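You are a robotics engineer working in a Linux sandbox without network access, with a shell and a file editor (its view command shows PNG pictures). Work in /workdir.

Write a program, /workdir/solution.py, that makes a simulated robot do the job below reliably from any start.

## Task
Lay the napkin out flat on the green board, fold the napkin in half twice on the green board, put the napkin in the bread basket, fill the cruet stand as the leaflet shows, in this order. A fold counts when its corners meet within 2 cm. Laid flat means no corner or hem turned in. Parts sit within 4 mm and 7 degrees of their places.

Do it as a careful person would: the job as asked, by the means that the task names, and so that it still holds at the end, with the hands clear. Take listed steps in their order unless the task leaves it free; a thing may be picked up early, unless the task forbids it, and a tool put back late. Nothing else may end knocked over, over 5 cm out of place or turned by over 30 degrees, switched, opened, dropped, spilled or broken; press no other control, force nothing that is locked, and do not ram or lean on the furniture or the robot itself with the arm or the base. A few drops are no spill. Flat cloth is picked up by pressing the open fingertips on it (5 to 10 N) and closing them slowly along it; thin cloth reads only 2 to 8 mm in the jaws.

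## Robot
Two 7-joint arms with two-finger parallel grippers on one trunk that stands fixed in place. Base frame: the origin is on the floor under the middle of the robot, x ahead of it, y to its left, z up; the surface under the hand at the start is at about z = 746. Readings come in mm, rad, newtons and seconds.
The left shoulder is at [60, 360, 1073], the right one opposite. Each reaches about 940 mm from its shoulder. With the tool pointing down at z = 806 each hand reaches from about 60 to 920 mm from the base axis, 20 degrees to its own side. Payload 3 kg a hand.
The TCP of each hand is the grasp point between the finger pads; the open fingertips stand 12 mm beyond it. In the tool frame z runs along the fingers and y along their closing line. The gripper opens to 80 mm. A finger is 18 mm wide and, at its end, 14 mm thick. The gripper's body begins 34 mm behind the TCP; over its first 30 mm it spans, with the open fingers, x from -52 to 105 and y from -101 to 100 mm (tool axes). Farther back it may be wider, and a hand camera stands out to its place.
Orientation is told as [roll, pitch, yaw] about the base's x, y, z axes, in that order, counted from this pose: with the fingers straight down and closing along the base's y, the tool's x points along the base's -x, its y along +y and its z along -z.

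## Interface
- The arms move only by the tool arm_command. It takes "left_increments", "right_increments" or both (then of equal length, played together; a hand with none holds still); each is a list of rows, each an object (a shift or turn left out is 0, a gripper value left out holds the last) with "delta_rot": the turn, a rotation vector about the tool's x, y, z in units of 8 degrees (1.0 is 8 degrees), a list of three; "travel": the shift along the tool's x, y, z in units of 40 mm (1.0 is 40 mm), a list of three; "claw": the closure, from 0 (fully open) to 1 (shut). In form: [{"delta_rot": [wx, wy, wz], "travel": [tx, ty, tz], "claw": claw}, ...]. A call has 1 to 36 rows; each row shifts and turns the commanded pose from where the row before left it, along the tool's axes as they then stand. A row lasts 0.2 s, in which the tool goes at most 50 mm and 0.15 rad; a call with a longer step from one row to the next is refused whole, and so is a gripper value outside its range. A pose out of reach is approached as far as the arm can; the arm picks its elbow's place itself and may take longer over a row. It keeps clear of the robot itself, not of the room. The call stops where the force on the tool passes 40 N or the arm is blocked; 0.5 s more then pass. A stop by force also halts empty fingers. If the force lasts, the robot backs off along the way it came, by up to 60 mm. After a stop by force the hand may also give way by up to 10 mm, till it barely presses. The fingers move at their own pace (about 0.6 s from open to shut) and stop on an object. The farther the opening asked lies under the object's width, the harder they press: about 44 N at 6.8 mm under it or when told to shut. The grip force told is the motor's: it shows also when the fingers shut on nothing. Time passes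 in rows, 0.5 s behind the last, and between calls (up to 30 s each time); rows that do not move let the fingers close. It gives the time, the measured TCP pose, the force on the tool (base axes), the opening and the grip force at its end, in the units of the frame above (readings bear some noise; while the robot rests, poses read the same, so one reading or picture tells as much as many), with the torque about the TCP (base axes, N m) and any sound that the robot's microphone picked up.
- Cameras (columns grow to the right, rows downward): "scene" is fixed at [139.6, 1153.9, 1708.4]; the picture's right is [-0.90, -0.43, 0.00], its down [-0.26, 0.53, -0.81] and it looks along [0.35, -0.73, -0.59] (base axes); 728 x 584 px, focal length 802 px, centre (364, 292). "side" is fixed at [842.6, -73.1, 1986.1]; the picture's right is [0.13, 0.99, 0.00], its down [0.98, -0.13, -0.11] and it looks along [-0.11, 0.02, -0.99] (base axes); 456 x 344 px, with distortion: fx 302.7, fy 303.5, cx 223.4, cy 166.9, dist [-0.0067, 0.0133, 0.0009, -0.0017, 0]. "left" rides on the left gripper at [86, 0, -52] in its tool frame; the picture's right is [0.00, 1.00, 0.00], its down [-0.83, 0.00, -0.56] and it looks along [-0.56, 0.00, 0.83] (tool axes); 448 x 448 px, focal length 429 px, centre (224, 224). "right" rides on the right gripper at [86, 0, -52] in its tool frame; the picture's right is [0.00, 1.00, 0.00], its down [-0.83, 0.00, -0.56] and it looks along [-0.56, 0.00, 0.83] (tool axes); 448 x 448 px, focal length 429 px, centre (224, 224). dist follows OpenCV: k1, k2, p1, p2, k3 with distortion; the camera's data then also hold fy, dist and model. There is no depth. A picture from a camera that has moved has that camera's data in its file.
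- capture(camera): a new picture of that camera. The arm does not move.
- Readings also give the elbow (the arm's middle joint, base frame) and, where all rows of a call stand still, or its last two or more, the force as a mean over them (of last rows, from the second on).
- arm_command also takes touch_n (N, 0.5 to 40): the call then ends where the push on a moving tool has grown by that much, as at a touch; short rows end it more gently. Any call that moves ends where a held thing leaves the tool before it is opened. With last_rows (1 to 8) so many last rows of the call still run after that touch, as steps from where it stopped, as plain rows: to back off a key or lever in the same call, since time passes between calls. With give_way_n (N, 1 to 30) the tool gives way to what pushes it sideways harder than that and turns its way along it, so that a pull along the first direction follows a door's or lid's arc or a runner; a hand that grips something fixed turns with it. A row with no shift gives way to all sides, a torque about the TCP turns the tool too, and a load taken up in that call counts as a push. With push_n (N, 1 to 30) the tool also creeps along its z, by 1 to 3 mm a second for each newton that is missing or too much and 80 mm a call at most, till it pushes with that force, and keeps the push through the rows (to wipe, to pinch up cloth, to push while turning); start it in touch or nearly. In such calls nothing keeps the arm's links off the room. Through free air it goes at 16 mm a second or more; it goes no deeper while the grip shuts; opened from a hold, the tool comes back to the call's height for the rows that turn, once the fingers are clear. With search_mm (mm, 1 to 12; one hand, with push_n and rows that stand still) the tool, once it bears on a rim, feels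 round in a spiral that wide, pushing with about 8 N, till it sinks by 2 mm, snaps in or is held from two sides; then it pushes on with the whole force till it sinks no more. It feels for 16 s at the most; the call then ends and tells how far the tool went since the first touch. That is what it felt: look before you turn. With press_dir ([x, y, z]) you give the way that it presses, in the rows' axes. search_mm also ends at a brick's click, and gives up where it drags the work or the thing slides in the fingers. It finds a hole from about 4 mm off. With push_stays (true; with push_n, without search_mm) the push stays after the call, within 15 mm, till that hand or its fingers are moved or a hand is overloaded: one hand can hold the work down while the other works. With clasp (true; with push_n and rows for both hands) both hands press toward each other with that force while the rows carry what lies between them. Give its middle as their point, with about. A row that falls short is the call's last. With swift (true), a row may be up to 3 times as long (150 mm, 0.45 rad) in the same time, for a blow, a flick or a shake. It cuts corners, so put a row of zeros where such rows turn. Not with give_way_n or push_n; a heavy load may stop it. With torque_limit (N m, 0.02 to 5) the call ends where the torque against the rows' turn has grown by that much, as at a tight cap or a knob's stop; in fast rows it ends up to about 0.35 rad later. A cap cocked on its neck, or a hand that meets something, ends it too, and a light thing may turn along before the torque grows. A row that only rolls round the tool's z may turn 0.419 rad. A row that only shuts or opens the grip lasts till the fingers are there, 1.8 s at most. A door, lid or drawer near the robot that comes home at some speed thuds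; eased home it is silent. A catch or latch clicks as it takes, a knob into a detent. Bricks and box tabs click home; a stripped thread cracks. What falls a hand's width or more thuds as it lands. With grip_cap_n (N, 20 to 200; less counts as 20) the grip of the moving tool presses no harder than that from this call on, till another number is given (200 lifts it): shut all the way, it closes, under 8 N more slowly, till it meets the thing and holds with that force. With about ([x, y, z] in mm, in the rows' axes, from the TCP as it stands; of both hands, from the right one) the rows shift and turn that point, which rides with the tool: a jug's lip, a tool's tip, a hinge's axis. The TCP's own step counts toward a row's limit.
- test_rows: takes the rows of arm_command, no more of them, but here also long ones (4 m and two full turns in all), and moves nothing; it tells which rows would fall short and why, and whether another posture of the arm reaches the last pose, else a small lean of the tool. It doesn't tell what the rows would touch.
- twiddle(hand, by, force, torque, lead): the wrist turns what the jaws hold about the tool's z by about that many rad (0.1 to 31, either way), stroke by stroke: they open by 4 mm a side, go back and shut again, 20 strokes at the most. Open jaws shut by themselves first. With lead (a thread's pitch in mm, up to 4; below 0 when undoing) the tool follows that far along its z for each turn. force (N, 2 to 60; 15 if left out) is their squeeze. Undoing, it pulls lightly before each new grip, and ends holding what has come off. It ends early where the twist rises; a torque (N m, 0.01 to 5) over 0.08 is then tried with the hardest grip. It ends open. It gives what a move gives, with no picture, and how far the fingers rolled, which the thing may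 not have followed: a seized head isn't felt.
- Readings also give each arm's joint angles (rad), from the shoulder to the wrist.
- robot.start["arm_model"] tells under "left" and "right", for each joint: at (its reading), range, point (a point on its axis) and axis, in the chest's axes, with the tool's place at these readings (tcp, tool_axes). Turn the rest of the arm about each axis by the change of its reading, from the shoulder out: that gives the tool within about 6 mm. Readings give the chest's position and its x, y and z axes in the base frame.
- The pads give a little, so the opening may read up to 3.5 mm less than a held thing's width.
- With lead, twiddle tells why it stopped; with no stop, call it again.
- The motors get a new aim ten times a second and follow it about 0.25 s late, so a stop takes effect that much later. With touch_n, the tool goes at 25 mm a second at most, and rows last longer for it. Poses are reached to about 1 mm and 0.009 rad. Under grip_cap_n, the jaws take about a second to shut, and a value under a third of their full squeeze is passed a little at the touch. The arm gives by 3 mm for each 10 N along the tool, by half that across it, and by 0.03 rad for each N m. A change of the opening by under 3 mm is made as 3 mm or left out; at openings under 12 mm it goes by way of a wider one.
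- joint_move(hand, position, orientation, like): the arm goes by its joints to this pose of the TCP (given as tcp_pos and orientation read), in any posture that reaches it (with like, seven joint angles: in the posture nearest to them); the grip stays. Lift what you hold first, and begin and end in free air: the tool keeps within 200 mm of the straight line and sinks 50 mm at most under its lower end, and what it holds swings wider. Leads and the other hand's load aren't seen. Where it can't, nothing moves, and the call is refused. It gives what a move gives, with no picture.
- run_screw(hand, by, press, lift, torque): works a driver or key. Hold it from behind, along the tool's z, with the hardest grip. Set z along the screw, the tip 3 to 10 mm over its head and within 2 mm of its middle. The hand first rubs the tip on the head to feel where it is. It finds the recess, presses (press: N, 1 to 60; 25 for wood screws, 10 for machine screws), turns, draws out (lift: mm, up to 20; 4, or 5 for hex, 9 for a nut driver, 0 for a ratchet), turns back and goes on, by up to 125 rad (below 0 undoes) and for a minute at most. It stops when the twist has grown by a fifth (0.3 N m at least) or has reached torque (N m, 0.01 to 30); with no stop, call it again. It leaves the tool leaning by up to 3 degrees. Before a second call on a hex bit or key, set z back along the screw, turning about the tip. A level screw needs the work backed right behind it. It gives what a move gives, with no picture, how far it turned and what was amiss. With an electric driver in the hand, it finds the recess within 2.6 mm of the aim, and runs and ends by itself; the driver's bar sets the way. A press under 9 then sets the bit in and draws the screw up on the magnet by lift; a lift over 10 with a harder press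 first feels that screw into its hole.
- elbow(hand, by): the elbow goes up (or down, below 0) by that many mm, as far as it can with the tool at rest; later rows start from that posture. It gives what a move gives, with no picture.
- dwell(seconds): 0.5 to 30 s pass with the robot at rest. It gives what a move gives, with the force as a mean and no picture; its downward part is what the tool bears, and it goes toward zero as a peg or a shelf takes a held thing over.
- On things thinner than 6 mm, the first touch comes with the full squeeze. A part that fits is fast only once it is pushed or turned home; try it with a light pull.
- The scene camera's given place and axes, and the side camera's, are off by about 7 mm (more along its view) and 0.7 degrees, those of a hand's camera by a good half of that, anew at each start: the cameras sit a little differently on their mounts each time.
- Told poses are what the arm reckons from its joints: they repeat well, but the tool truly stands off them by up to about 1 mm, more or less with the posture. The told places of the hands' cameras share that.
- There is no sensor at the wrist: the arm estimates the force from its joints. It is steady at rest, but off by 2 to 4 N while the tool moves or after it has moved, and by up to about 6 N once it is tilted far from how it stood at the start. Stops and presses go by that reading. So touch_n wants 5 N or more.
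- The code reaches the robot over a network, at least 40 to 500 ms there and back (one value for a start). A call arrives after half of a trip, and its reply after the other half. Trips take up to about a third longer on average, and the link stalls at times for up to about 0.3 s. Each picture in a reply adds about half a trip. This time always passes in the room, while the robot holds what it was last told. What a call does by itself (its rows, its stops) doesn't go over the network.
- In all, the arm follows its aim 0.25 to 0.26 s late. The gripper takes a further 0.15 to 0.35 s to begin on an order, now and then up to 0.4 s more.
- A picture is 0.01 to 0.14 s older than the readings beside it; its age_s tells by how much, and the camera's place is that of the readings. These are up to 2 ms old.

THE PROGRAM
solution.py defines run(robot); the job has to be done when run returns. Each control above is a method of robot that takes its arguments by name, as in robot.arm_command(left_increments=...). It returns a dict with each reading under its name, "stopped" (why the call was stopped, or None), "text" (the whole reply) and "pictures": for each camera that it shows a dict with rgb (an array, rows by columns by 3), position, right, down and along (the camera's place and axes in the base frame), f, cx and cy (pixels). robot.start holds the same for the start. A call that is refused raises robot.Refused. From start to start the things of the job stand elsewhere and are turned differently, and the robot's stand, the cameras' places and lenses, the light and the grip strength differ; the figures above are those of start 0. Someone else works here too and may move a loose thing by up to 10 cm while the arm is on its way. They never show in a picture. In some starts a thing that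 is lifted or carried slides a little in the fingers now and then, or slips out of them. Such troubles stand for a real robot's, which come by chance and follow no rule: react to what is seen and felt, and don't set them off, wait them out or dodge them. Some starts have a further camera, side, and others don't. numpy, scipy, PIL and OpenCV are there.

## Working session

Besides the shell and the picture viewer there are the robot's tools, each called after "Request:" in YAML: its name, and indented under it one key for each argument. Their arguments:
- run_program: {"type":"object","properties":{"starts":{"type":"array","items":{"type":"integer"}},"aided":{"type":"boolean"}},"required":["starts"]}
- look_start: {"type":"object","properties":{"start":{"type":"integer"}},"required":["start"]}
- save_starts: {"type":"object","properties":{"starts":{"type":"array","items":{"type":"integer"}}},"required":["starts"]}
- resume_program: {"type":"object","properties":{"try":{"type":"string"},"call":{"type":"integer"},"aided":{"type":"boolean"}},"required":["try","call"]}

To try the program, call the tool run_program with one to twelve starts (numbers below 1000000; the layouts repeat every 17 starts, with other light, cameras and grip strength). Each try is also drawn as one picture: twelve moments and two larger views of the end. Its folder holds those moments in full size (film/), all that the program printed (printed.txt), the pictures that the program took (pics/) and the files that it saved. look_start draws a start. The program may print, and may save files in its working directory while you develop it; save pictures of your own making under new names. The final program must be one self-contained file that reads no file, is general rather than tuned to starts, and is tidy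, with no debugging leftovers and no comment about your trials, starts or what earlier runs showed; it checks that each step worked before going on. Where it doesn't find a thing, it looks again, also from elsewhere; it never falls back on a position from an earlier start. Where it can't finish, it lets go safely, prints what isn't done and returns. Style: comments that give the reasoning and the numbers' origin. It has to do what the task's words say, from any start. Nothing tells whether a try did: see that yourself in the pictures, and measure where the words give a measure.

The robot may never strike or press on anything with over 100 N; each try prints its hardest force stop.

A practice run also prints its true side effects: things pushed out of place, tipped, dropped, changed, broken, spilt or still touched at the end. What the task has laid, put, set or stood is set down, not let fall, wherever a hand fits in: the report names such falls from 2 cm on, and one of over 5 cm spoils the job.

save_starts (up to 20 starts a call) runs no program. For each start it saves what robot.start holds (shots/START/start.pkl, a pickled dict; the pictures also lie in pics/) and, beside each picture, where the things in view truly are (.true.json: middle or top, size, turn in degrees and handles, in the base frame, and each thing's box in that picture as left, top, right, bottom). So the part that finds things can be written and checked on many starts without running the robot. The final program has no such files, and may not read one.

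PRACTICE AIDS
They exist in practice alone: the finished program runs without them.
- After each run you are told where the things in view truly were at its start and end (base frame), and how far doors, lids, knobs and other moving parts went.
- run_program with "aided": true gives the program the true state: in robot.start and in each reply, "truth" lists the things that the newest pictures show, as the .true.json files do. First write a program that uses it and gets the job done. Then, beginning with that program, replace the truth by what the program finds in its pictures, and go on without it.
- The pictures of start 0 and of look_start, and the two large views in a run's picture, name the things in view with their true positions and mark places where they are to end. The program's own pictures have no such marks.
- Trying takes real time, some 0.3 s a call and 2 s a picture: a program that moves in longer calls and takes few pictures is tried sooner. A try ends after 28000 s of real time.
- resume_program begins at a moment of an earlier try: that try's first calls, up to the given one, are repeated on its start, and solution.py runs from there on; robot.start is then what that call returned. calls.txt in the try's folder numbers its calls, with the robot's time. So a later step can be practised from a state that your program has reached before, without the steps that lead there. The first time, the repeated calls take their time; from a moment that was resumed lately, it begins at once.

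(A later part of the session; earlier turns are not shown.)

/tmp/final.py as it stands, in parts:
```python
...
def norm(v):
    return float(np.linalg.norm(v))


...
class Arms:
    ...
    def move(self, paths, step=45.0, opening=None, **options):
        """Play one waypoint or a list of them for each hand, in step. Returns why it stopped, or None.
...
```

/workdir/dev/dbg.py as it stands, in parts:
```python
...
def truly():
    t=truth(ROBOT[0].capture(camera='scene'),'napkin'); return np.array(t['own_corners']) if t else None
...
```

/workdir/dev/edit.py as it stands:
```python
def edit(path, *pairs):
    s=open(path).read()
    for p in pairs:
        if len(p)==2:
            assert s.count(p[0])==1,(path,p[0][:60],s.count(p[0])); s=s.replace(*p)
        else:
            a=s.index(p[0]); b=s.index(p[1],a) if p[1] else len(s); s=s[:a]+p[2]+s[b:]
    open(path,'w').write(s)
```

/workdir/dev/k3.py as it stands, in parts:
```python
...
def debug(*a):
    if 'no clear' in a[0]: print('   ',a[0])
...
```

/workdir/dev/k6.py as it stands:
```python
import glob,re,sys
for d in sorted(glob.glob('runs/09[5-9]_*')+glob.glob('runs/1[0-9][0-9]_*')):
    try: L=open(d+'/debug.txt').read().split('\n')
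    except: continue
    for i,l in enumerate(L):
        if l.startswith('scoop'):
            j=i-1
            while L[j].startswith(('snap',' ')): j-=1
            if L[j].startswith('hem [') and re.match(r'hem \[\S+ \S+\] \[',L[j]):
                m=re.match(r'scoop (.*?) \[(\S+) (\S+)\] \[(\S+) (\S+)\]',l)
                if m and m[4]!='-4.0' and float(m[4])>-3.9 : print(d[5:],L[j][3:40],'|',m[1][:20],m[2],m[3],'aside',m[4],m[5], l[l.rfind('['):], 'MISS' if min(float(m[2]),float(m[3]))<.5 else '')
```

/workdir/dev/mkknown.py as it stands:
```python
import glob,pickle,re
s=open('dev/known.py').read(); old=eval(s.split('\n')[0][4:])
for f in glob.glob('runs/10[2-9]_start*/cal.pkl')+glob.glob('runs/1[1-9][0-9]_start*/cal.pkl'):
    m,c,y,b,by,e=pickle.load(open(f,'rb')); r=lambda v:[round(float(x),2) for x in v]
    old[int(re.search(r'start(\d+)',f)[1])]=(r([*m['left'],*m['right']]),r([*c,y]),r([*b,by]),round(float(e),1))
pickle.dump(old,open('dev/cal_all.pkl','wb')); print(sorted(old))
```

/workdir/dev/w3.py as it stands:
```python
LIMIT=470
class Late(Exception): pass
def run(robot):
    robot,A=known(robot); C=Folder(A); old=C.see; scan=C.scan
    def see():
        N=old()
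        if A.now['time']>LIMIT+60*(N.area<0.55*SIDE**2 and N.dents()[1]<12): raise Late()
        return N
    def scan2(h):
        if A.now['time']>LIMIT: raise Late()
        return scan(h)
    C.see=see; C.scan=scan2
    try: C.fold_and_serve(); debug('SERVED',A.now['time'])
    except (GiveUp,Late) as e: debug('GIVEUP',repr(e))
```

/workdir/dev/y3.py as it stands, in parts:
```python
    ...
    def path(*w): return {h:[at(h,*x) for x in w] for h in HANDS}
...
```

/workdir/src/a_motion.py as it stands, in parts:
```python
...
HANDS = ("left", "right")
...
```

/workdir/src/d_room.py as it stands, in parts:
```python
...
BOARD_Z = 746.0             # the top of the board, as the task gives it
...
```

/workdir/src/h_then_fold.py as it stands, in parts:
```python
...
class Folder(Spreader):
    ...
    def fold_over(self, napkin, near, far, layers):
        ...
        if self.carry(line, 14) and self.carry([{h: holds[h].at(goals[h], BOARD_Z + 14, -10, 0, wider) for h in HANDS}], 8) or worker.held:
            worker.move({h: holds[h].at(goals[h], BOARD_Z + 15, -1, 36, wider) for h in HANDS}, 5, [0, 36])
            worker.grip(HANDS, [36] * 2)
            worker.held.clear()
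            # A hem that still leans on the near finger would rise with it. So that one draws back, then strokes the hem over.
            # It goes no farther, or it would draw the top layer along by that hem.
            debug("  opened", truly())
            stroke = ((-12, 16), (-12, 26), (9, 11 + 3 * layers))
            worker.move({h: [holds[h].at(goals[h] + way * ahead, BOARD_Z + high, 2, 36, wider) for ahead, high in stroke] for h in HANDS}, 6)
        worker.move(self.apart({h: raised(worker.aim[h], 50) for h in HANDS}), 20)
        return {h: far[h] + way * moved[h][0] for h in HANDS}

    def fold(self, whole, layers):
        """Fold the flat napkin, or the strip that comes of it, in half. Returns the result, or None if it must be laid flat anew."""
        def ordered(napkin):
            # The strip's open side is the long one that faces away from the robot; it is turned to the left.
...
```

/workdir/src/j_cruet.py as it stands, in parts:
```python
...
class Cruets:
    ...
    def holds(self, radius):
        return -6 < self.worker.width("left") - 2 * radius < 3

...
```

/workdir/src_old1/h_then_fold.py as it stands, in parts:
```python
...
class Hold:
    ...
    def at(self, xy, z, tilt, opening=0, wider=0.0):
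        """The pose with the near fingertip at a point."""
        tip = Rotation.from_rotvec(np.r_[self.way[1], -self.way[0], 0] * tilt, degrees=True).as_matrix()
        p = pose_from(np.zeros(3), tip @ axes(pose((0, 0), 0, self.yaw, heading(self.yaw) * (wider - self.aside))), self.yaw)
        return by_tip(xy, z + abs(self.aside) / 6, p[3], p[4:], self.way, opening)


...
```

```bash
cd /workdir; cat > /tmp/e2.py <<'EOF'
import sys; sys.path.insert(0,'dev')
from edit import edit
edit('src/h_then_fold.py',
('''for ahead, high in stroke] for h in HANDS}, 6)
''','''for ahead, high in stroke] for h in HANDS}, 6)
            if layers == 2:
                # On the open side the top layer may have stayed back in a wave, which is brushed out toward the hem.
                debug("  stroked", truly())
                brush = ((5, 30), (-45, 28), (-38, 10), (10, 9))
                worker.move({"left": [holds["left"].at(goals["left"] + way * ahead, BOARD_Z + high, 10, 36, wider) for ahead, high in brush]}, 8)
'''))
EOF
python /tmp/e2.py; cat dev/arm0.py dev/use.py; tail -20 dev/known.py | cut -c1-200; for d in runs/10[0-3]_*; do echo -n "$d "; grep -m1 -B8 "^hem \[[-0-9. ]*\] \[" $d/debug.txt | grep "^t " | tail -1 | cut -c1-20; done | paste - - - 
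```

```text
ARM0= b'\x80\x04\x95\xad\x06\x00\x00\x00\x00\x00\x00}\x94(\x8c\x04left\x94}\x94(\x8c\x02at\x94]\x94(G?\xb7\x0e,\x12\xad\x81\xaeG?i\xb9\x0e\xa9\xe6\xee\xb7G?\\\xac\x081&\xe9yG@\x00\xa3\xa7\xda\xa4\xfc\xa4G\x00\x00\x00\x00\x00\x00\x00\x00G?\xf0\xef\x15a\x91\x14\x90G?\xb7\x97$tS\x8e\xf3e\x8c\x05range\x94]\x94(]\x94(G\xc0\x06\xe6\x12\x83\x90B\xd9G@\x06\xe6\x12\x83\x90B\xd9e]\x94(G\xbf\xfb\xa5e\x7f\xb6\x99\x85G?\xfb\xa5e\x7f\xb6\x99\x85e]\x94(G\xc0\x06\xe6\x12\x83\x90B\xd9G@\x06\xe6\x12\x83\x90B\xd9e]\x94(G?\xba\xce\xee\x0f<\xb3\xe5G@\x08K\x82\x7f\xa1\xa0\xcfe]\x94(G\xc0\x06\xe6\x12\x83\x90B\xd9G@\x06\xe6\x12\x83\x90B\xd9e]\x94(G\xbf\xe2nC\xaay\xbb\xaeG@\x08\xfe=\x1c\xc1\x00\xe7e]\x94(G\xc0\r.\x92O"}\x03G@\x00\x9d\x92\xb7\xfe\x08\xafee\x8c\x05point\x94]\x94(]\x94(G@N\x00\x00\x00\x00\x00\x00G@v\x80\x00\x00\x00\x00\x00G\x00\x00\x00\x00\x00\x00\x00\x00e]\x94(G@N\x00\x00\x00\x00\x00\x00G@v\x80\x00\x00\x00\x00\x00G\x00\x00\x00\x00\x00\x00\x00\x00e]\x94(G@N\x80\x00\x00\x00\x00\x00G@v~fffffG@s\xc0\x00\x00\x00\x00\x00e]\x94(G@a\xe333333G@v\x04\xcc\xcc\xcc\xcc\xcdG@s\xbb33333e]\x94(G@\x80%\x99\x99\x99\x99\x9aG@s\xe0\x00\x00\x00\x00\x00G@h\xec\xcc\xcc\xcc\xcc\xcde]\x94(G@\x80%\x99\x99\x99\x99\x9aG@s\xe0\x00\x00\x00\x00\x00G@h\xec\xcc\xcc\xcc\xcc\xcde]\x94(G@\x82\xe333333G@s^fffffG@W \x00\x00\x00\x00\x00ee\x8c\x04axis\x94]\x94(]\x94(G\x00\x00\x00\x00\x00\x00\x00\x00G\x00\x00\x00\x00\x00\x00\x00\x00G\xbf\xf0\x00\x00\x00\x00\x00\x00e]\x94(G?\xb7\x03\xaf\xb7\xe9\x0f\xf9G?\xef\xdei\xadB\xc3\xcaG\x00\x00\x00\x00\x00\x00\x00\x00e]\x94(G\xbfie+\xd3\xc3a\x13G?3\xa9*0U2aG\xbf\xf0\x00\x00\x00\x00\x00\x00e]\x94(G?\xb7y\xa6\xb5\x0b\x0f(G?\xef\xdd\x97\xf6+j\xe8G\x00\x00\x00\x00\x00\x00\x00\x00e]\x94(G\xbf\xeb\xc6\xa7\xef\x9d\xb2-G?\xb4tS\x8e\xf3MjG?\xdf]\xccc\xf1A e]\x94(G?\xb7s\x18\xfcPH\x17G?\xef\xdd\x97\xf6+j\xe8G\x00\x00\x00\x00\x00\x00\x00\x00e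]\x94(G\xbf*6\xe2\xeb\x1cC-G?\x1a6\xe2\xeb\x1cC-G?\xf0\x00\x00\x00\x00\x00\x00ee\x8c\x06slides\x94]\x94(\x89\x89\x89\x89\x89\x89\x89e\x8c\x03tcp\x94]\x94(G@\x82\xe333333G@s^fffffG\xc0\x1e\x00\x00\x00\x00\x00\x00e\x8c\ttool_axes\x94]\x94(]\x94(G\xbf\xf0\x00\x00\x00\x00\x00\x00G\xbf3\xa9*0U2aG\xbf*6\xe2\xeb\x1cC-e]\x94(G\xbf3\xa9*0U2aG?\xf0\x00\x00\x00\x00\x00\x00G\xbf\x1a6\xe2\xeb\x1cC-e]\x94(G?*6\xe2\xeb\x1cC-G\xbf\x1a6\xe2\xeb\x1cC-G\xbf\xf0\x00\x00\x00\x00\x00\x00eeu\x8c\x05right\x94}\x94(h\x03]\x94(G?\xd4T`\xaad\xc2\xf8G\xbf\xa9\xbc\xfdK\xf0\x99[G?\xbe\x84\x8b\xeb[-MG@\x00\xdc\xd5\xf9\x9c8\xb0G?y\xb9\x0e\xa9\xe6\xee\xb7G?\xf1Ws\x18\xfcPHG?\xdb\xc4\xda\x90\x03\xee\xa2eh\x05]\x94(]\x94(G\xc0\x06\xe6\x12\x83\x90B\xd9G@\x06\xe6\x12\x83\x90B\xd9e]\x94(G\xbf\xfb\xa5e\x7f\xb6\x99\x85G?\xfb\xa5e\x7f\xb6\x99\x85e]\x94(G\xc0\x06\xe6\x12\x83\x90B\xd9G@\x06\xe6\x12\x83\x90B\xd9e]\x94(G?\xba\xce\xee\x0f<\xb3\xe5G@\x08K\x82\x7f\xa1\xa0\xcfe]\x94(G\xc0\x06\xe6\x12\x83\x90B\xd9G@\x06\xe6\x12\x83\x90B\xd9e]\x94(G\xbf\xe2nC\xaay\xbb\xaeG@\x08\xfe=\x1c\xc1\x00\xe7e]\x94(G\xc0\r.\x92O"}\x03G@\x00\x9d\x92\xb7\xfe\x08\xafeeh\x0e]\x94(]\x94(G@N\x00\x00\x00\x00\x00\x00G\xc0v\x80\x00\x00\x00\x00\x00G\x00\x00\x00\x00\x00\x00\x00\x00e]\x94(G@N\x00\x00\x00\x00\x00\x00G\xc0v\x80\x00\x00\x00\x00\x00G\x00\x00\x00\x00\x00\x00\x00\x00e]\x94(G@Fs33333G\xc0v\xd0\x00\x00\x00\x00\x00G@s\xb9\x99\x99\x99\x99\x9ae]\x94(G@]\xe6fffffG\xc0t\xa1\x99\x99\x99\x99\x9aG@s\xfb33333e]\x94(G@|\xe4\xcc\xcc\xcc\xcc\xcdG\xc0eY\x99\x99\x99\x99\x9aG@j\x9c\xcc\xcc\xcc\xcc\xcde]\x94(G@|\xe4\xcc\xcc\xcc\xcc\xcdG\xc0eY\x99\x99\x99\x99\x9aG@j\x9c\xcc\xcc\xcc\xcc\xcde]\x94(G@\x80\xf1\x99\x99\x99\x99\x9aG\xc0`\xbc\xcc\xcc\xcc\xcc\xcdG@Zy\x99\x99\x99\x99\x9aeeh\x17]\x94(]\x94(G\x00\x00\x00\x00\x00\x00\x00\x00G\x00\x00\x00\x00\x00\x00\x00\x00G?\xf0\x00\x00\x00\x00\x00\x00e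]\x94(G\xbf\xd3\xfc\xb9#\xa2\x9cxG?\xeeffffffG\x00\x00\x00\x00\x00\x00\x00\x00e]\x94(G\xbf\xa8y=\xd9\x7fb\xb7G\xbf\x90\x13\xa9*0U2G?\xef\xf5Y\xb3\xd0|\x85e]\x94(G\xbf\xdb\x10\xcb)^\x9e\x1bG?\xec\xff\x97$tS\x8fG\xbfx\x93t\xbcj~\xfae]\x94(G?\xe9\xa9\xfb\xe7l\x8bDG?\xd7\xc1\xbd\xa5\x11\x9c\xe0G\xbf\xdd\xf3\xb6E\xa1\xca\xc1e]\x94(G\xbf\xda\xe4\x8e\x8aq\xdejG?\xed\tk\xb9\x8c~(G\xbf:6\xe2\xeb\x1cC-e]\x94(G?*6\xe2\xeb\x1cC-G\xbf3\xa9*0U2aG\xbf\xf0\x00\x00\x00\x00\x00\x00eeh ]\x94(\x89\x89\x89\x89\x89\x89\x89eh"]\x94(G@\x80\xf1\x99\x99\x99\x99\x9aG\xc0`\xbc\xcc\xcc\xcc\xcc\xcdG@\x17\x99\x99\x99\x99\x99\x9aeh$]\x94(]\x94(G\xbf\xf0\x00\x00\x00\x00\x00\x00G?3\xa9*0U2aG\xbf*6\xe2\xeb\x1cC-e]\x94(G?3\xa9*0U2aG?\xf0\x00\x00\x00\x00\x00\x00G\xbf3\xa9*0U2ae]\x94(G?*6\xe2\xeb\x1cC-G\xbf3\xa9*0U2aG\xbf\xf0\x00\x00\x00\x00\x00\x00eeuu.'
# dev/use.py 103 105 ... : picks the calibrations that known() may choose from
import pickle,sys
a=pickle.load(open('dev/cal_all.pkl','rb')); s=open('dev/known.py').read().split('\n')
s[0]='CAL='+repr({int(k):a[int(k)] for k in sys.argv[1:]}); open('dev/known.py','w').write('\n'.join(s))
CAL={103: ([1.36, -0.85, -5.0, -0.41, 0.22, 0.01, -1.15, -0.36, 3.65, 0.06, 0.19, 0.02], [595.52, -10.31, -0.0], [825.22, -386.98, 10.47], -244.5), 104: ([-3.03, 2.46, 8.46, -0.03, -0.08, 0.23, -1.89,
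def known(robot,start=None):
    """Skips the survey: the calibration of an earlier run of the same start, told by the true basket and board."""
    if 'arm_model' not in robot.start: ARMM.append(pickle.loads(ARM0))
    robot=Logged(robot,0); ROBOT.append(robot); A=Worker(robot)
    if start is None:
        T={t['name']:t for t in reversed(robot.start['truth'])}; g=lambda n:np.array(T[n].get('top') or T[n].get('centre') or T[n].get('middle'))[:2]
        start=min(CAL,key=lambda s:norm(g('green board')-CAL[s][1][:2])+norm(g('bread basket')-CAL[s][2][:2]))
    m,c,b,e=CAL[start]; A.mounts={'left':np.array(m[:6]),'right':np.array(m[6:])}
    A.board=Block(c[:2],c[2],(205,210),746); A.table_edge=e; A.basket=Basket(b[:2],b[2],(123,123),782); A.keep_to_board()
    return robot,A
runs/100_start60 t 280 area 0.99 [[33	runs/100_start68 t 360 area 0.99 [[33	runs/100_start69 t 263 area 1.00 [[33
runs/100_start70 runs/100_start72 runs/100_start73 t 355 area 1.01 [[33	runs/100_start75 t 266 area 1.01 [[33	runs/100_start76 t 399 area 1.01 [[33
runs/100_start78 t 208 area 0.99 [[33	runs/100_start79 t 187 area 1.01 [[33	runs/100_start80 t 332 area 1.00 [[33
runs/100_start81 runs/101_start54 t 266 area 1.00 [[33	runs/101_start60 t 313 area 1.00 [[33	runs/101_start68 runs/101_start69 t 179 area 1.00 [[33
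runs/101_start70 t 277 area 0.99 [[33	runs/101_start72 t 184 area 0.99 [[33	runs/101_start73 t 257 area 1.00 [[33
runs/101_start75 t 170 area 1.00 [[33	runs/101_start76 t 192 area 1.00 [[33	runs/101_start79 t 429 area 1.01 [[33
runs/101_start80 t 335 area 0.99 [[33	runs/101_start81 t 242 area 0.99 [[33	runs/102_start100 t 577 area 1.00 [[33
runs/102_start85 runs/102_start86 t 702 area 1.01 [[33	runs/102_start87 t 666 area 0.99 [[33	runs/102_start89 t 848 area 1.00 [[33
runs/102_start91 t 659 area 1.01 [[33	runs/102_start92 t 564 area 1.00 [[33	runs/102_start93 t 834 area 1.00 [[33
runs/102_start94 runs/102_start96 t 779 area 1.01 [[33	runs/102_start97 runs/102_start98 t 789 area 1.00 [[33	runs/103_start102 t 424 area 1.00 [[33
runs/103_start103 t 272 area 1.01 [[33	runs/103_start104 t 240 area 1.01 [[33	runs/103_start105 t 307 area 1.00 [[33
runs/103_start106 t 562 area 1.00 [[33	runs/103_start107 t 510 area 0.99 [[34	runs/103_start108 t 357 area 1.00 [[33
runs/103_start109 runs/103_start110 t 341 area 1.01 [[33	runs/103_start111 t 410 area 0.99 [[33	runs/103_start112 t 505 area 1.00 [[33
runs/103_start113 t 349 area 0.99 [[33		
```

```bash
cd /workdir; python - <<'EOF'
import glob,re,numpy as np
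def cs(x): return np.array(re.findall(r'-?[\d.]+',x[x.index('[['):]),float)[:12].reshape(4,3)
rows=[]
for d in sorted(sum([glob.glob('runs/%s_*'%r) for r in ('100','101','102','103')],[])):
    L=open(d+'/debug.txt').read().split('\n')
    for i,l in enumerate(L):
        if not l.startswith('moved'): continue
        try:
            hem=next(x for x in L[i::-1] if x.startswith('hem [')); b=cs(next(x for x in L[i::-1] if x.startswith('  snap'))); mid=cs(L[i+1])
        except Exception: continue
        v=list(map(float,re.findall(r'-?[\d.]+',hem))); lay=2 if np.sort(np.linalg.norm(b[:,None]-b,axis=-1),1)[:,1].max()<80 else 1
        far=np.argsort(-b[:,0])[:2]; far=far[np.argsort(-b[far,1])]; near=[k for k in np.argsort(-b[:,1]) if k not in far]
        for k in (0,1): rows.append((lay,v[k],v[-2+k] if len(v)>6 else np.nan,b[near[k],2]-746,(mid-b)[far[k],0],b[near[k],0]))
R=np.array(rows)
for lay in (1,2):
    r=R[R[:,0]==lay]
    for lo,hi in ((0,13),(13,15),(15,17),(17,19),(19,21),(21,23),(23,40)):
        q=r[(r[:,1]>=lo)&(r[:,1]<hi)]
        print(lay,lo,hi,len(q),' '.join('%d/%d'%(a,z) for a,z in zip(q[:,4],q[:,3])))
EOF
python dev/k6.py 2>/dev/null | tail -30 | cut -c1-150
```

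```text
1 0 13 4 -3/-6 -3/-3 2/-8 1/-5
1 13 15 30 4/-7 1/-2 0/-6 1/-6 -1/-7 3/-8 0/-6 0/-1 -3/-5 1/-15 0/-2 -6/-12 0/-17 -7/-10 7/-9 0/-2 5/-12 1/-2 0/-5 0/5 -2/-6 0/-6 2/-9 4/-6 -1/-6 -2/-2 0/-12 -8/-12 -9/-22 2/-9
1 15 17 31 -1/-10 0/-3 2/-17 2/-5 3/-5 3/-6 2/-6 -1/-8 -6/-4 1/-11 4/-11 -2/-11 0/-6 0/-5 0/-11 0/-9 0/-9 1/-5 -16/-24 2/-23 1/-18 0/-7 -9/-16 0/-10 -1/-7 0/-8 2/-9 0/-7 0/-10 0/-9 1/-9
1 17 19 19 0/-8 3/-2 0/-13 -9/-6 -6/-12 -7/-15 -1/-14 1/-3 -8/-8 -2/-14 -11/-9 1/-15 -2/-10 -1/-9 -7/-19 -4/-14 0/-1 0/-8 0/-16
1 19 21 3 -7/-15 1/-12 0/-4
1 21 23 1 2/-3
1 23 40 0 
2 0 13 0 
2 13 15 0 
2 15 17 2 -5/-8 -12/-7
2 17 19 16 -4/-6 -4/-8 0/-6 0/-5 -1/-3 -1/-12 1/-7 -4/-3 1/-16 0/3 -3/-7 -2/-7 -13/-3 -4/2 -9/-16 0/-6
2 19 21 23 -4/-6 0/-7 -4/-9 -8/-18 -3/-11 -1/-11 0/-3 -3/-18 -2/8 -2/12 1/-16 -1/-11 -3/-11 -3/-9 -3/-7 0/-14 -1/-7 -5/-1 -3/-6 -3/2 -12/-7 -12/-12 0/-10
2 21 23 17 0/-7 -4/-15 -5/-15 -3/-8 -2/-9 -14/-13 -1/-6 -1/7 -2/-20 -4/-11 -4/-10 1/0 -8/-8 -3/-14 -3/-14 0/-5 0/-12
2 23 40 2 -2/-11 0/-12
102_start100  [15.3 14.4] [-258 -38] -0.15 | None 1.70 1.70 aside 0.00 4.5 [-0.21 2.65 -2.11 0.24]] 
102_start86  [15.1 13.6] [-258 -38] -0.26 | None 1.70 1.70 aside 0.00 4.7 [-0.84 2.92 -0.23 -0.42]] 
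102_start87  [13.5 14.1] [-257 -38] 0.12 | None 0.00 0.00 aside 0.00 9.5 [-1.00 2.84 -0.60 -0.42]] MISS
102_start87  [14.7 12.9] [-257 -37] -0.31 | None 1.80 0.00 aside 0.00 9.6 [-0.97 2.84 -0.53 -0.42]] MISS
102_start87  [14.5 14.9] [-258 -37] 0.08 | None 1.80 2.10 aside 0.00 9.3 [-0.08 2.62 -2.02 0.29]] 
102_start89  [16.1 12.6] [-260 -37] -0.62 | None 1.80 1.80 aside 0.00 20.0 [-0.12 2.85 -1.64 0.48]] 
102_start91  [14.1 13.8] [-259 -37] -0.06 | None 1.80 1.80 aside 0.00 9.4 [-0.18 2.61 -2.07 0.25]] 
102_start92  [16.7 12.6] [-259 -38] -0.71 | None 1.80 0.00 aside 0.00 4.9 [-0.65 2.71 -0.11 -0.31]] MISS
102_start93  [14.8 14.5] [-259 -38] -0.04 | None 1.60 1.90 aside 0.00 9.4 [-0.98 2.68 -0.80 -0.35]] 
102_start96  [12.9 14.2] [-257 -36] 0.23 | None 1.70 1.70 aside 0.00 0.00 [-0.63 2.86 0.01 -0.40]] 
102_start98  [12.5 14.8] [-258 -37] 0.41 | None 1.70 1.70 aside 5.2 0.00 [-0.53 2.75 0.25 -0.29]] 
103_start102  [17.9 16.7] [-262 -35] -0.20 shown [ | None 1.60 1.60 aside 0.00 0.00 [-0.50 2.75 0.14 -0.35]] 
103_start103  [20.4 14.9] [-262 -39] -0.93 shown [ | None 2.00 1.80 aside 0.00 4.8 [-0.47 2.62 -2.20 0.16]] 
103_start103  [21.8 16.6] [-264 -36] -0.89 shown [ | None 1.80 2.20 aside 0.00 4.6 [-0.37 2.63 -2.13 0.18]] 
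103_start103  [17.3 14.8] [-261 -39] -0.44 shown [ | None 2.20 2.00 aside 0.00 4.9 [-0.21 2.66 -2.12 0.23]] 
103_start104  [18.4 18.1] [-263 -37] -0.05 shown [ | None 2.20 2.50 aside 0.00 9.7 [-0.99 2.84 -0.56 -0.41]] 
103_start104  [14.3 16.2] [-260 -37] 0.33 shown [1 | None 1.70 2.00 aside 6.0 9.1 [-1.09 2.78 -0.85 -0.41]] 
103_start105  [16.4 17.8] [-261 -40] 0.25 shown [1 | None 1.70 1.70 aside 4.9 0.00 [-0.90 2.57 -0.94 -0.31]] 
103_start105  [16.2 17.4] [-261 -35] 0.20 shown [1 | None 1.70 1.70 aside 5.3 0.00 [-0.68 2.65 -0.25 -0.23]] 
103_start106  [20.5 16.7] [-264 -37] -0.66 shown [ | None 1.90 2.50 aside 0.00 20.0 [0.28 2.85 -1.68 0.57]] 
103_start106  [17.7 17.6] [-263 -37] -0.01 shown [ | None 1.90 1.90 aside 0.00 20.0 [-0.31 2.84 -1.60 0.43]] 
103_start107  [20.4 15.4] [-261 -38] -0.85 shown [ | None 1.80 1.80 aside 0.00 10.2 [-0.56 2.69 -2.16 0.18]] 
103_start107  [17.0 16.8] [-260 -38] -0.03 shown [ | None 1.80 1.80 aside 0.00 9.7 [-0.50 2.69 -2.18 0.20]] 
103_start108  [15.4 18.6] [-262 -35] 0.56 shown [7 | None 1.70 1.70 aside 0.00 9.3 [-0.49 2.57 -2.10 0.14]] 
103_start108  [17.2 17.2] [-263 -37] 0.01 shown [1 | None 2.00 1.70 aside 0.00 9.6 [-0.95 2.85 -0.48 -0.41]] 
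103_start110  [17.4 15.1] [-261 -39] -0.40 shown [ | None 2.20 1.90 aside 0.00 9.8 [-0.59 2.45 -2.02 0.05]] 
103_start110  [17.6 15.5] [-261 -38] -0.37 shown [ | None 1.90 1.60 aside 0.00 9.8 [-0.78 2.75 -0.21 -0.31]] 
103_start111  [16.1 18.6] [-260 -38] 0.43 shown [1 | None 1.70 1.70 aside 5.4 4.8 [-0.51 2.67 -1.95 0.17]] 
103_start112  [18.8 15.5] [-262 -38] -0.58 shown [ | None 1.70 1.70 aside 0.22 20.0 [0.02 2.85 -1.40 0.52]] 
103_start113  [17.1 15.9] [-259 -37] -0.21 shown [ | None 1.80 1.80 aside 0.00 0.00 [-0.64 2.85 0.03 -0.39]] 
```

```bash
cd /workdir; python dev/mkknown.py; python dev/use.py 103 104 105 110 108 113 72 73 75 80 81 78; dev/exp.sh dev/known.py dev/arm0.py dev/w3.py; python dev/tidy.py /tmp/t.py; python dev/names.py /tmp/t.py
```

```text
[85, 86, 87, 89, 91, 92, 93, 94, 96, 97, 98, 100, 102, 103, 104, 105, 106, 107, 108, 109, 110, 111, 112, 113]
2180 lines, longest 165
undefined set()
unused []
attrs undefined set()
Traceback (most recent call last):
  File "/workdir/dev/use.py", line 4, in <module>
    s[0]='CAL='+repr({int(k):a[int(k)] for k in sys.argv[1:]}); open('dev/known.py','w').write('\n'.join(s))
                             ~^^^^^^^^
KeyError: 72
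```

Request:
run_program:
  starts: [103,104,105,110,108,113,72,73,75,80,81,78]
  aided: true

```text
start 103: the program ran to its end; ended at 455 s after 193 calls; force stops 0; side effects: none; picture: runs/106_start103/film.png
truly, at the start (base frame, mm): napkin middle [517.0, -332.0, 754.0], its own corners [[572.0, -309.0, 740.0], [622.0, -347.0, 741.0], [497.0, -435.0, 741.0], [394.0, -251.0, 741.0]], 38% lying open; green board top [595.0, -10.0, 746.0], turned 90.0 degrees; bread basket top [823.0, -386.0, 745.0], turned -80.0 degrees; cruet stand middle [721.0, 329.0, 796.0], turned -103.0 degrees; oil cruet middle [627.0, 480.0, 810.0], turned 80.0 degrees; chilli oil bottle middle [576.0, 228.0, 789.0], turned 62.0 degrees; vinegar cruet middle [504.0, 257.0, 810.0], turned 108.0 degrees; salt shaker middle [414.0, 334.0, 773.0], turned -135.0 degrees; toothpick holder middle [581.0, 392.0, 771.0], turned 175.0 degrees; pepper shaker middle [517.0, 369.0, 773.0], turned 29.0 degrees; cruet stand leaflet middle [940.0, 272.0, 873.0], turned -89.0 degrees
truly, at the end (base frame, mm): napkin middle [842.0, -370.0, 753.0], its own corners [[897.0, -308.0, 746.0], [890.0, -291.0, 761.0], [896.0, -285.0, 760.0], [889.0, -315.0, 746.0]], 24% lying open; green board top [595.0, -10.0, 746.0], turned 90.0 degrees; bread basket top [823.0, -386.0, 745.0], turned -80.0 degrees; cruet stand middle [721.0, 329.0, 796.0], turned -103.0 degrees; oil cruet middle [627.0, 480.0, 810.0], turned 80.0 degrees; chilli oil bottle middle [576.0, 228.0, 789.0], turned 62.0 degrees; vinegar cruet middle [504.0, 257.0, 810.0], turned 108.0 degrees; salt shaker middle [414.0, 334.0, 773.0], turned -135.0 degrees; toothpick holder middle [581.0, 392.0, 771.0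], turned 175.0 degrees; pepper shaker middle [517.0, 369.0, 773.0], turned 29.0 degrees

start 104: the program ran to its end; ended at 404 s after 183 calls; force stops 0; side effects: none; picture: runs/106_start104/film.png
truly, at the start (base frame, mm): napkin middle [582.0, -439.0, 754.0], its own corners [[635.0, -415.0, 741.0], [669.0, -494.0, 741.0], [516.0, -598.0, 741.0], [518.0, -307.0, 743.0]], 41% lying open; green board top [645.0, -60.0, 746.0], turned 90.0 degrees; bread basket top [864.0, -440.0, 745.0], turned -100.0 degrees; cruet stand middle [769.0, 334.0, 796.0], turned -94.0 degrees; oil cruet middle [607.0, 317.0, 810.0], turned 13.0 degrees; chilli oil bottle middle [558.0, 374.0, 789.0], turned -102.0 degrees; vinegar cruet middle [568.0, 180.0, 810.0], turned -47.0 degrees; salt shaker middle [675.0, 189.0, 773.0], turned -64.0 degrees; toothpick holder middle [649.0, 467.0, 771.0], turned 41.0 degrees; pepper shaker middle [465.0, 176.0, 773.0], turned -46.0 degrees
truly, at the end (base frame, mm): napkin middle [847.0, -455.0, 748.0], its own corners [[762.0, -517.0, 751.0], [760.0, -518.0, 748.0], [756.0, -519.0, 746.0], [780.0, -509.0, 745.0]], 26% lying open; green board top [645.0, -60.0, 746.0], turned 90.0 degrees; bread basket top [864.0, -440.0, 745.0], turned -100.0 degrees; cruet stand middle [769.0, 334.0, 796.0], turned -94.0 degrees; oil cruet middle [607.0, 317.0, 810.0], turned 13.0 degrees; chilli oil bottle middle [558.0, 374.0, 789.0], turned -102.0 degrees; vinegar cruet middle [568.0, 180.0, 810.0], turned -47.0 degrees; salt shaker middle [675.0, 189.0, 773.0], turned -64.0 degrees; toothpick holder middle [649.0, 467.0, 771.0], turned 41.0 degrees; pepper shaker middle [465.0, 176.0, 773.0], turned -46.0 degrees

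start 105: the program ran to its end; ended at 493 s after 276 calls; force stops 0; side effects: none; picture: runs/106_start105/film.png
truly, at the start (base frame, mm): napkin middle [575.0, -262.0, 759.0], its own corners [[617.0, -230.0, 740.0], [671.0, -297.0, 741.0], [623.0, -358.0, 741.0], [524.0, -200.0, 744.0]], 24% lying open; green board top [645.0, 90.0, 746.0], turned 90.0 degrees; bread basket top [871.0, -301.0, 745.0], turned -78.0 degrees; cruet stand middle [768.0, 439.0, 796.0], turned -4.0 degrees; oil cruet middle [602.0, 547.0, 810.0], turned 98.0 degrees; chilli oil bottle middle [603.0, 362.0, 789.0], turned 160.0 degrees; vinegar cruet middle [742.0, 582.0, 810.0], turned 174.0 degrees; salt shaker middle [548.0, 446.0, 773.0], turned 114.0 degrees; toothpick holder middle [535.0, 340.0, 771.0], turned -51.0 degrees; pepper shaker middle [664.0, 321.0, 773.0], turned -176.0 degrees
truly, at the end (base frame, mm): napkin middle [628.0, 55.0, 747.0], its own corners [[468.0, -114.0, 747.0], [782.0, -89.0, 747.0], [783.0, 224.0, 756.0], [453.0, 214.0, 747.0]], 98% lying open; green board top [645.0, 90.0, 746.0], turned 90.0 degrees; bread basket top [871.0, -301.0, 745.0], turned -78.0 degrees; cruet stand middle [768.0, 439.0, 796.0], turned -4.0 degrees; oil cruet middle [602.0, 547.0, 810.0], turned 98.0 degrees; chilli oil bottle middle [603.0, 362.0, 789.0], turned 160.0 degrees; vinegar cruet middle [742.0, 582.0, 810.0], turned 174.0 degrees; salt shaker middle [548.0, 446.0, 773.0], turned 114.0 degrees; toothpick holder middle [535.0, 340.0, 771.0], turned -51.0 degrees; pepper shaker middle [664.0, 321.0, 773.0], turned -176.0 degrees

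start 110: the program ran to its end; ended at 572 s after 243 calls; force stops 0; side effects: none; picture: runs/106_start110/film.png
truly, at the start (base frame, mm): napkin middle [607.0, -441.0, 756.0], its own corners [[656.0, -416.0, 741.0], [699.0, -469.0, 749.0], [631.0, -557.0, 741.0], [491.0, -367.0, 743.0]], 32% lying open; green board top [695.0, -60.0, 746.0], turned 90.0 degrees; bread basket top [929.0, -409.0, 745.0], turned -94.0 degrees; cruet stand middle [802.0, 292.0, 796.0], turned -20.0 degrees; oil cruet middle [637.0, 192.0, 810.0], turned 117.0 degrees; chilli oil bottle middle [563.0, 221.0, 789.0], turned 70.0 degrees; vinegar cruet middle [582.0, 325.0, 810.0], turned -96.0 degrees; salt shaker middle [635.0, 257.0, 773.0], turned -62.0 degrees; toothpick holder middle [822.0, 442.0, 771.0], turned -64.0 degrees; pepper shaker middle [703.0, 166.0, 773.0], turned -72.0 degrees; bread basket middle [929.0, -409.0, 760.0], turned -94.0 degrees
truly, at the end (base frame, mm): napkin middle [590.0, -105.0, 747.0], its own corners [[668.0, -271.0, 751.0], [666.0, 62.0, 747.0], [670.0, 65.0, 750.0], [665.0, -270.0, 755.0]], 52% lying open; green board top [695.0, -60.0, 746.0], turned 90.0 degrees; bread basket top [929.0, -409.0, 745.0], turned -94.0 degrees; cruet stand middle [802.0, 292.0, 796.0], turned -20.0 degrees; oil cruet middle [637.0, 192.0, 810.0], turned 117.0 degrees; chilli oil bottle middle [563.0, 221.0, 789.0], turned 70.0 degrees; vinegar cruet middle [582.0, 325.0, 810.0], turned -96.0 degrees; salt shaker middle [635.0, 257.0, 773.0], turned -62.0 degrees; toothpick holder middle [822.0, 442.0, 771.0], turned -64.0 degrees; pepper shaker middle [703.0, 166.0, 773.0], turned -72.0 degrees

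start 108: the program ran to its end; ended at 515 s after 236 calls; force stops 0; side effects: none; picture: runs/106_start108/film.png
truly, at the start (base frame, mm): napkin middle [572.0, -436.0, 756.0], its own corners [[604.0, -389.0, 741.0], [674.0, -405.0, 747.0], [611.0, -571.0, 741.0], [443.0, -385.0, 741.0]], 35% lying open; green board top [645.0, -60.0, 746.0], turned 90.0 degrees; bread basket top [893.0, -405.0, 745.0], turned -80.0 degrees; cruet stand middle [755.0, 294.0, 796.0], turned -76.0 degrees; oil cruet middle [625.0, 177.0, 810.0], turned -66.0 degrees; chilli oil bottle middle [542.0, 223.0, 789.0], turned 163.0 degrees; vinegar cruet middle [625.0, 353.0, 810.0], turned 170.0 degrees; salt shaker middle [519.0, 303.0, 773.0], turned -25.0 degrees; toothpick holder middle [574.0, 410.0, 771.0], turned 1.0 degrees; pepper shaker middle [633.0, 268.0, 773.0], turned 71.0 degrees
truly, at the end (base frame, mm): napkin middle [621.0, -97.0, 747.0], its own corners [[457.0, -265.0, 752.0], [452.0, 62.0, 748.0], [784.0, 76.0, 747.0], [783.0, -256.0, 747.0]], 98% lying open; green board top [645.0, -60.0, 746.0], turned 90.0 degrees; bread basket top [893.0, -405.0, 745.0], turned -80.0 degrees; cruet stand middle [755.0, 294.0, 796.0], turned -76.0 degrees; oil cruet middle [625.0, 177.0, 810.0], turned -66.0 degrees; chilli oil bottle middle [542.0, 223.0, 789.0], turned 163.0 degrees; vinegar cruet middle [625.0, 353.0, 810.0], turned 170.0 degrees; salt shaker middle [519.0, 303.0, 773.0], turned -25.0 degrees; toothpick holder middle [574.0, 410.0, 771.0], turned 1.0 degrees; pepper shaker middle [633.0, 268.0, 773.0], turned 71.0 degrees

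start 113: the program ran to its end; ended at 506 s after 260 calls; force stops 3, the hardest at 40 N; side effects: none; picture: runs/106_start113/film.png
truly, at the start (base frame, mm): napkin middle [501.0, -315.0, 758.0], its own corners [[543.0, -286.0, 740.0], [549.0, -308.0, 755.0], [527.0, -441.0, 741.0], [413.0, -254.0, 741.0]], 28% lying open; green board top [595.0, 40.0, 746.0], turned 90.0 degrees; bread basket top [826.0, -308.0, 745.0], turned -100.0 degrees; cruet stand middle [723.0, 454.0, 796.0], turned -99.0 degrees; oil cruet middle [501.0, 363.0, 810.0], turned 180.0 degrees; chilli oil bottle middle [702.0, 269.0, 789.0], turned 107.0 degrees; vinegar cruet middle [556.0, 277.0, 810.0], turned 19.0 degrees; salt shaker middle [403.0, 345.0, 773.0], turned -177.0 degrees; toothpick holder middle [580.0, 519.0, 771.0], turned 144.0 degrees; pepper shaker middle [436.0, 277.0, 773.0], turned 39.0 degrees; cruet stand leaflet middle [934.0, 345.0, 873.0], turned -88.0 degrees
truly, at the end (base frame, mm): napkin middle [712.0, 0.0, 752.0], its own corners [[508.0, 36.0, 755.0], [786.0, 197.0, 747.0], [743.0, -47.0, 747.0], [702.0, -115.0, 747.0]], 67% lying open; green board top [595.0, 40.0, 746.0], turned 90.0 degrees; bread basket top [826.0, -308.0, 745.0], turned -100.0 degrees; cruet stand middle [723.0, 454.0, 796.0], turned -99.0 degrees; oil cruet middle [501.0, 363.0, 810.0], turned 180.0 degrees; chilli oil bottle middle [702.0, 269.0, 789.0], turned 107.0 degrees; vinegar cruet middle [556.0, 277.0, 810.0], turned 19.0 degrees; salt shaker middle [403.0, 345.0, 773.0], turned -177.0 degrees; toothpick holder middle [580.0, 519.0, 771.0], turned 144.0 degrees; pepper shaker middle [436.0, 277.0, 773.0], turned 39.0 degrees

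start 72: the program ran to its end; ended at 487 s after 251 calls; force stops 2, the hardest at 40 N; side effects: none; picture: runs/106_start72/film.png
truly, at the start (base frame, mm): napkin middle [497.0, -403.0, 755.0], its own corners [[542.0, -359.0, 741.0], [591.0, -427.0, 747.0], [527.0, -516.0, 741.0], [419.0, -317.0, 741.0]], 31% lying open; green board top [545.0, -60.0, 746.0], turned 90.0 degrees; bread basket top [844.0, -408.0, 745.0], turned -91.0 degrees; cruet stand middle [630.0, 273.0, 796.0], turned -90.0 degrees; oil cruet middle [438.0, 336.0, 810.0], turned 83.0 degrees; chilli oil bottle middle [513.0, 283.0, 789.0], turned -121.0 degrees; vinegar cruet middle [620.0, 450.0, 810.0], turned -86.0 degrees; salt shaker middle [517.0, 190.0, 773.0], turned -171.0 degrees; toothpick holder middle [549.0, 450.0, 771.0], turned -160.0 degrees; pepper shaker middle [424.0, 243.0, 773.0], turned 43.0 degrees; cruet stand leaflet middle [865.0, 140.0, 873.0], turned -87.0 degrees
truly, at the end (base frame, mm): napkin middle [572.0, -159.0, 747.0], its own corners [[397.0, -306.0, 741.0], [428.0, 4.0, 758.0], [738.0, -54.0, 747.0], [664.0, -284.0, 741.0]], 92% lying open; green board top [545.0, -60.0, 746.0], turned 90.0 degrees; bread basket top [844.0, -408.0, 745.0], turned -91.0 degrees; cruet stand middle [630.0, 273.0, 796.0], turned -90.0 degrees; oil cruet middle [438.0, 336.0, 810.0], turned 83.0 degrees; chilli oil bottle middle [513.0, 283.0, 789.0], turned -121.0 degrees; vinegar cruet middle [620.0, 450.0, 810.0], turned -86.0 degrees; salt shaker middle [517.0, 190.0, 773.0], turned -171.0 degrees; toothpick holder middle [549.0, 450.0, 771.0], turned -160.0 degrees; pepper shaker middle [424.0, 243.0, 773.0], turned 43.0 degrees

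start 73: the program ran to its end; ended at 487 s after 235 calls; force stops 0; side effects: none; picture: runs/106_start73/film.png
truly, at the start (base frame, mm): napkin middle [533.0, -399.0, 755.0], its own corners [[599.0, -341.0, 741.0], [636.0, -435.0, 742.0], [475.0, -535.0, 741.0], [452.0, -281.0, 742.0]], 38% lying open; green board top [595.0, -60.0, 746.0], turned 90.0 degrees; bread basket top [843.0, -439.0, 745.0], turned -100.0 degrees; cruet stand middle [727.0, 287.0, 796.0], turned -85.0 degrees; oil cruet middle [497.0, 211.0, 810.0], turned 88.0 degrees; chilli oil bottle middle [605.0, 260.0, 789.0], turned 158.0 degrees; vinegar cruet middle [721.0, 442.0, 810.0], turned -142.0 degrees; salt shaker middle [466.0, 275.0, 773.0], turned 173.0 degrees; toothpick holder middle [398.0, 177.0, 771.0], turned -162.0 degrees; pepper shaker middle [563.0, 457.0, 773.0], turned -13.0 degrees; cruet stand leaflet middle [932.0, 288.0, 873.0], turned -89.0 degrees
truly, at the end (base frame, mm): napkin middle [668.0, -128.0, 752.0], its own corners [[766.0, -208.0, 747.0], [691.0, 75.0, 759.0], [586.0, -200.0, 748.0], [679.0, -340.0, 745.0]], 59% lying open; green board top [595.0, -60.0, 746.0], turned 90.0 degrees; bread basket top [843.0, -439.0, 745.0], turned -100.0 degrees; cruet stand middle [727.0, 287.0, 796.0], turned -85.0 degrees; oil cruet middle [497.0, 211.0, 810.0], turned 88.0 degrees; chilli oil bottle middle [605.0, 260.0, 789.0], turned 158.0 degrees; vinegar cruet middle [721.0, 442.0, 810.0], turned -142.0 degrees; salt shaker middle [466.0, 275.0, 773.0], turned 173.0 degrees; toothpick holder middle [398.0, 177.0, 771.0], turned -162.0 degrees; pepper shaker middle [563.0, 457.0, 773.0], turned -13.0 degrees

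start 75: the program ran to its end; ended at 473 s after 216 calls; force stops 0; side effects: none; picture: runs/106_start75/film.png
truly, at the start (base frame, mm): napkin middle [613.0, -379.0, 755.0], its own corners [[641.0, -347.0, 741.0], [701.0, -369.0, 772.0], [670.0, -507.0, 741.0], [503.0, -347.0, 741.0]], 33% lying open; green board top [695.0, -10.0, 746.0], turned 90.0 degrees; bread basket top [915.0, -361.0, 745.0], turned -62.0 degrees; cruet stand middle [783.0, 392.0, 796.0], turned 13.0 degrees; oil cruet middle [640.0, 255.0, 810.0], turned -175.0 degrees; chilli oil bottle middle [613.0, 344.0, 789.0], turned -44.0 degrees; vinegar cruet middle [539.0, 330.0, 810.0], turned -125.0 degrees; salt shaker middle [851.0, 228.0, 773.0], turned -7.0 degrees; toothpick holder middle [582.0, 250.0, 771.0], turned -168.0 degrees; pepper shaker middle [624.0, 407.0, 773.0], turned -138.0 degrees
truly, at the end (base frame, mm): napkin middle [678.0, -91.0, 746.0], its own corners [[854.0, -247.0, 742.0], [518.0, -262.0, 741.0], [502.0, 64.0, 747.0], [817.0, 61.0, 747.0]], 98% lying open; green board top [695.0, -10.0, 746.0], turned 90.0 degrees; bread basket top [915.0, -361.0, 745.0], turned -62.0 degrees; cruet stand middle [783.0, 392.0, 796.0], turned 13.0 degrees; oil cruet middle [640.0, 255.0, 810.0], turned -175.0 degrees; chilli oil bottle middle [613.0, 344.0, 789.0], turned -44.0 degrees; vinegar cruet middle [539.0, 330.0, 810.0], turned -125.0 degrees; salt shaker middle [851.0, 228.0, 773.0], turned -7.0 degrees; toothpick holder middle [582.0, 250.0, 771.0], turned -168.0 degrees; pepper shaker middle [624.0, 407.0, 773.0], turned -138.0 degrees

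start 80: the program ran to its end; ended at 490 s after 235 calls; force stops 2, the hardest at 40 N; side effects: none; picture: runs/106_start80/film.png
truly, at the start (base frame, mm): napkin middle [489.0, -336.0, 758.0], its own corners [[531.0, -300.0, 740.0], [577.0, -351.0, 777.0], [482.0, -399.0, 741.0], [403.0, -240.0, 746.0]], 34% lying open; green board top [545.0, 40.0, 746.0], turned 90.0 degrees; bread basket top [848.0, -286.0, 745.0], turned -88.0 degrees; cruet stand middle [665.0, 361.0, 796.0], turned -85.0 degrees; oil cruet middle [540.0, 432.0, 810.0], turned 86.0 degrees; chilli oil bottle middle [466.0, 408.0, 789.0], turned 167.0 degrees; vinegar cruet middle [604.0, 533.0, 810.0], turned -31.0 degrees; salt shaker middle [392.0, 269.0, 773.0], turned 162.0 degrees; toothpick holder middle [472.0, 266.0, 771.0], turned 77.0 degrees; pepper shaker middle [456.0, 340.0, 773.0], turned -64.0 degrees; cruet stand leaflet middle [861.0, 413.0, 873.0], turned -91.0 degrees
truly, at the end (base frame, mm): napkin middle [579.0, -47.0, 750.0], its own corners [[524.0, 57.0, 747.0], [746.0, 77.0, 748.0], [469.0, -90.0, 747.0], [423.0, -183.0, 751.0]], 55% lying open; green board top [545.0, 40.0, 746.0], turned 90.0 degrees; bread basket top [848.0, -286.0, 745.0], turned -88.0 degrees; cruet stand middle [665.0, 361.0, 796.0], turned -85.0 degrees; oil cruet middle [540.0, 432.0, 810.0], turned 86.0 degrees; chilli oil bottle middle [466.0, 408.0, 789.0], turned 167.0 degrees; vinegar cruet middle [604.0, 533.0, 810.0], turned -31.0 degrees; salt shaker middle [392.0, 269.0, 773.0], turned 162.0 degrees; toothpick holder middle [472.0, 266.0, 771.0], turned 77.0 degrees; pepper shaker middle [456.0, 340.0, 773.0], turned -64.0 degrees

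start 81: the program ran to its end; ended at 484 s after 227 calls; force stops 1, the hardest at 40 N; side effects: none; picture: runs/106_start81/film.png
truly, at the start (base frame, mm): napkin middle [546.0, -239.0, 755.0], its own corners [[583.0, -184.0, 741.0], [628.0, -329.0, 741.0], [531.0, -365.0, 741.0], [430.0, -168.0, 741.0]], 36% lying open; green board top [595.0, 90.0, 746.0], turned 90.0 degrees; bread basket top [823.0, -304.0, 745.0], turned -77.0 degrees; cruet stand middle [701.0, 411.0, 796.0], turned -15.0 degrees; oil cruet middle [442.0, 412.0, 810.0], turned -151.0 degrees; chilli oil bottle middle [776.0, 553.0, 789.0], turned -111.0 degrees; vinegar cruet middle [550.0, 389.0, 810.0], turned -152.0 degrees; salt shaker middle [478.0, 319.0, 773.0], turned 144.0 degrees; toothpick holder middle [391.0, 322.0, 771.0], turned -107.0 degrees; pepper shaker middle [565.0, 469.0, 773.0], turned 9.0 degrees
truly, at the end (base frame, mm): napkin middle [690.0, 13.0, 749.0], its own corners [[746.0, 200.0, 747.0], [733.0, -122.0, 747.0], [569.0, -181.0, 741.0], [527.0, 154.0, 750.0]], 74% lying open; green board top [595.0, 90.0, 746.0], turned 90.0 degrees; bread basket top [823.0, -304.0, 745.0], turned -77.0 degrees; cruet stand middle [701.0, 411.0, 796.0], turned -15.0 degrees; oil cruet middle [442.0, 412.0, 810.0], turned -151.0 degrees; chilli oil bottle middle [776.0, 553.0, 789.0], turned -111.0 degrees; vinegar cruet middle [550.0, 389.0, 810.0], turned -152.0 degrees; salt shaker middle [478.0, 319.0, 773.0], turned 144.0 degrees; toothpick holder middle [391.0, 322.0, 771.0], turned -107.0 degrees; pepper shaker middle [565.0, 469.0, 773.0], turned 9.0 degrees

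start 78: the program ran to its end; ended at 487 s after 241 calls; force stops 4, the hardest at 40 N; side effects: none; picture: runs/106_start78/film.png
truly, at the start (base frame, mm): napkin middle [404.0, -350.0, 756.0], its own corners [[445.0, -323.0, 741.0], [507.0, -377.0, 742.0], [435.0, -461.0, 741.0], [297.0, -278.0, 741.0]], 28% lying open; green board top [495.0, -10.0, 746.0], turned 90.0 degrees; bread basket top [742.0, -357.0, 745.0], turned -70.0 degrees; cruet stand middle [601.0, 306.0, 796.0], turned 109.0 degrees; oil cruet middle [494.0, 487.0, 810.0], turned 157.0 degrees; chilli oil bottle middle [312.0, 235.0, 789.0], turned -155.0 degrees; vinegar cruet middle [318.0, 295.0, 810.0], turned -21.0 degrees; salt shaker middle [368.0, 222.0, 773.0], turned 136.0 degrees; toothpick holder middle [398.0, 298.0, 771.0], turned -5.0 degrees; pepper shaker middle [375.0, 361.0, 773.0], turned -111.0 degrees; cruet stand leaflet middle [807.0, 253.0, 873.0], turned -87.0 degrees; bread basket middle [742.0, -357.0, 760.0], turned -70.0 degrees
truly, at the end (base frame, mm): napkin middle [527.0, -16.0, 763.0], its own corners [[546.0, -44.0, 747.0], [496.0, -30.0, 751.0], [561.0, -86.0, 747.0], [527.0, 42.0, 749.0]], 19% lying open; green board top [495.0, -10.0, 746.0], turned 90.0 degrees; bread basket top [742.0, -358.0, 745.0], turned -70.0 degrees; cruet stand middle [601.0, 306.0, 796.0], turned 109.0 degrees; oil cruet middle [494.0, 487.0, 810.0], turned 157.0 degrees; chilli oil bottle middle [312.0, 235.0, 789.0], turned -155.0 degrees; vinegar cruet middle [318.0, 295.0, 810.0], turned -21.0 degrees; salt shaker middle [368.0, 222.0, 773.0], turned 136.0 degrees; toothpick holder middle [398.0, 298.0, 771.0], turned -5.0 degrees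; pepper shaker middle [375.0, 361.0, 773.0], turned -111.0 degrees; bread basket middle [742.0, -358.0, 760.0], turned -70.0 degrees; cruet stand leaflet middle [844.0, 268.0, 873.0], turned -87.0 degrees
```

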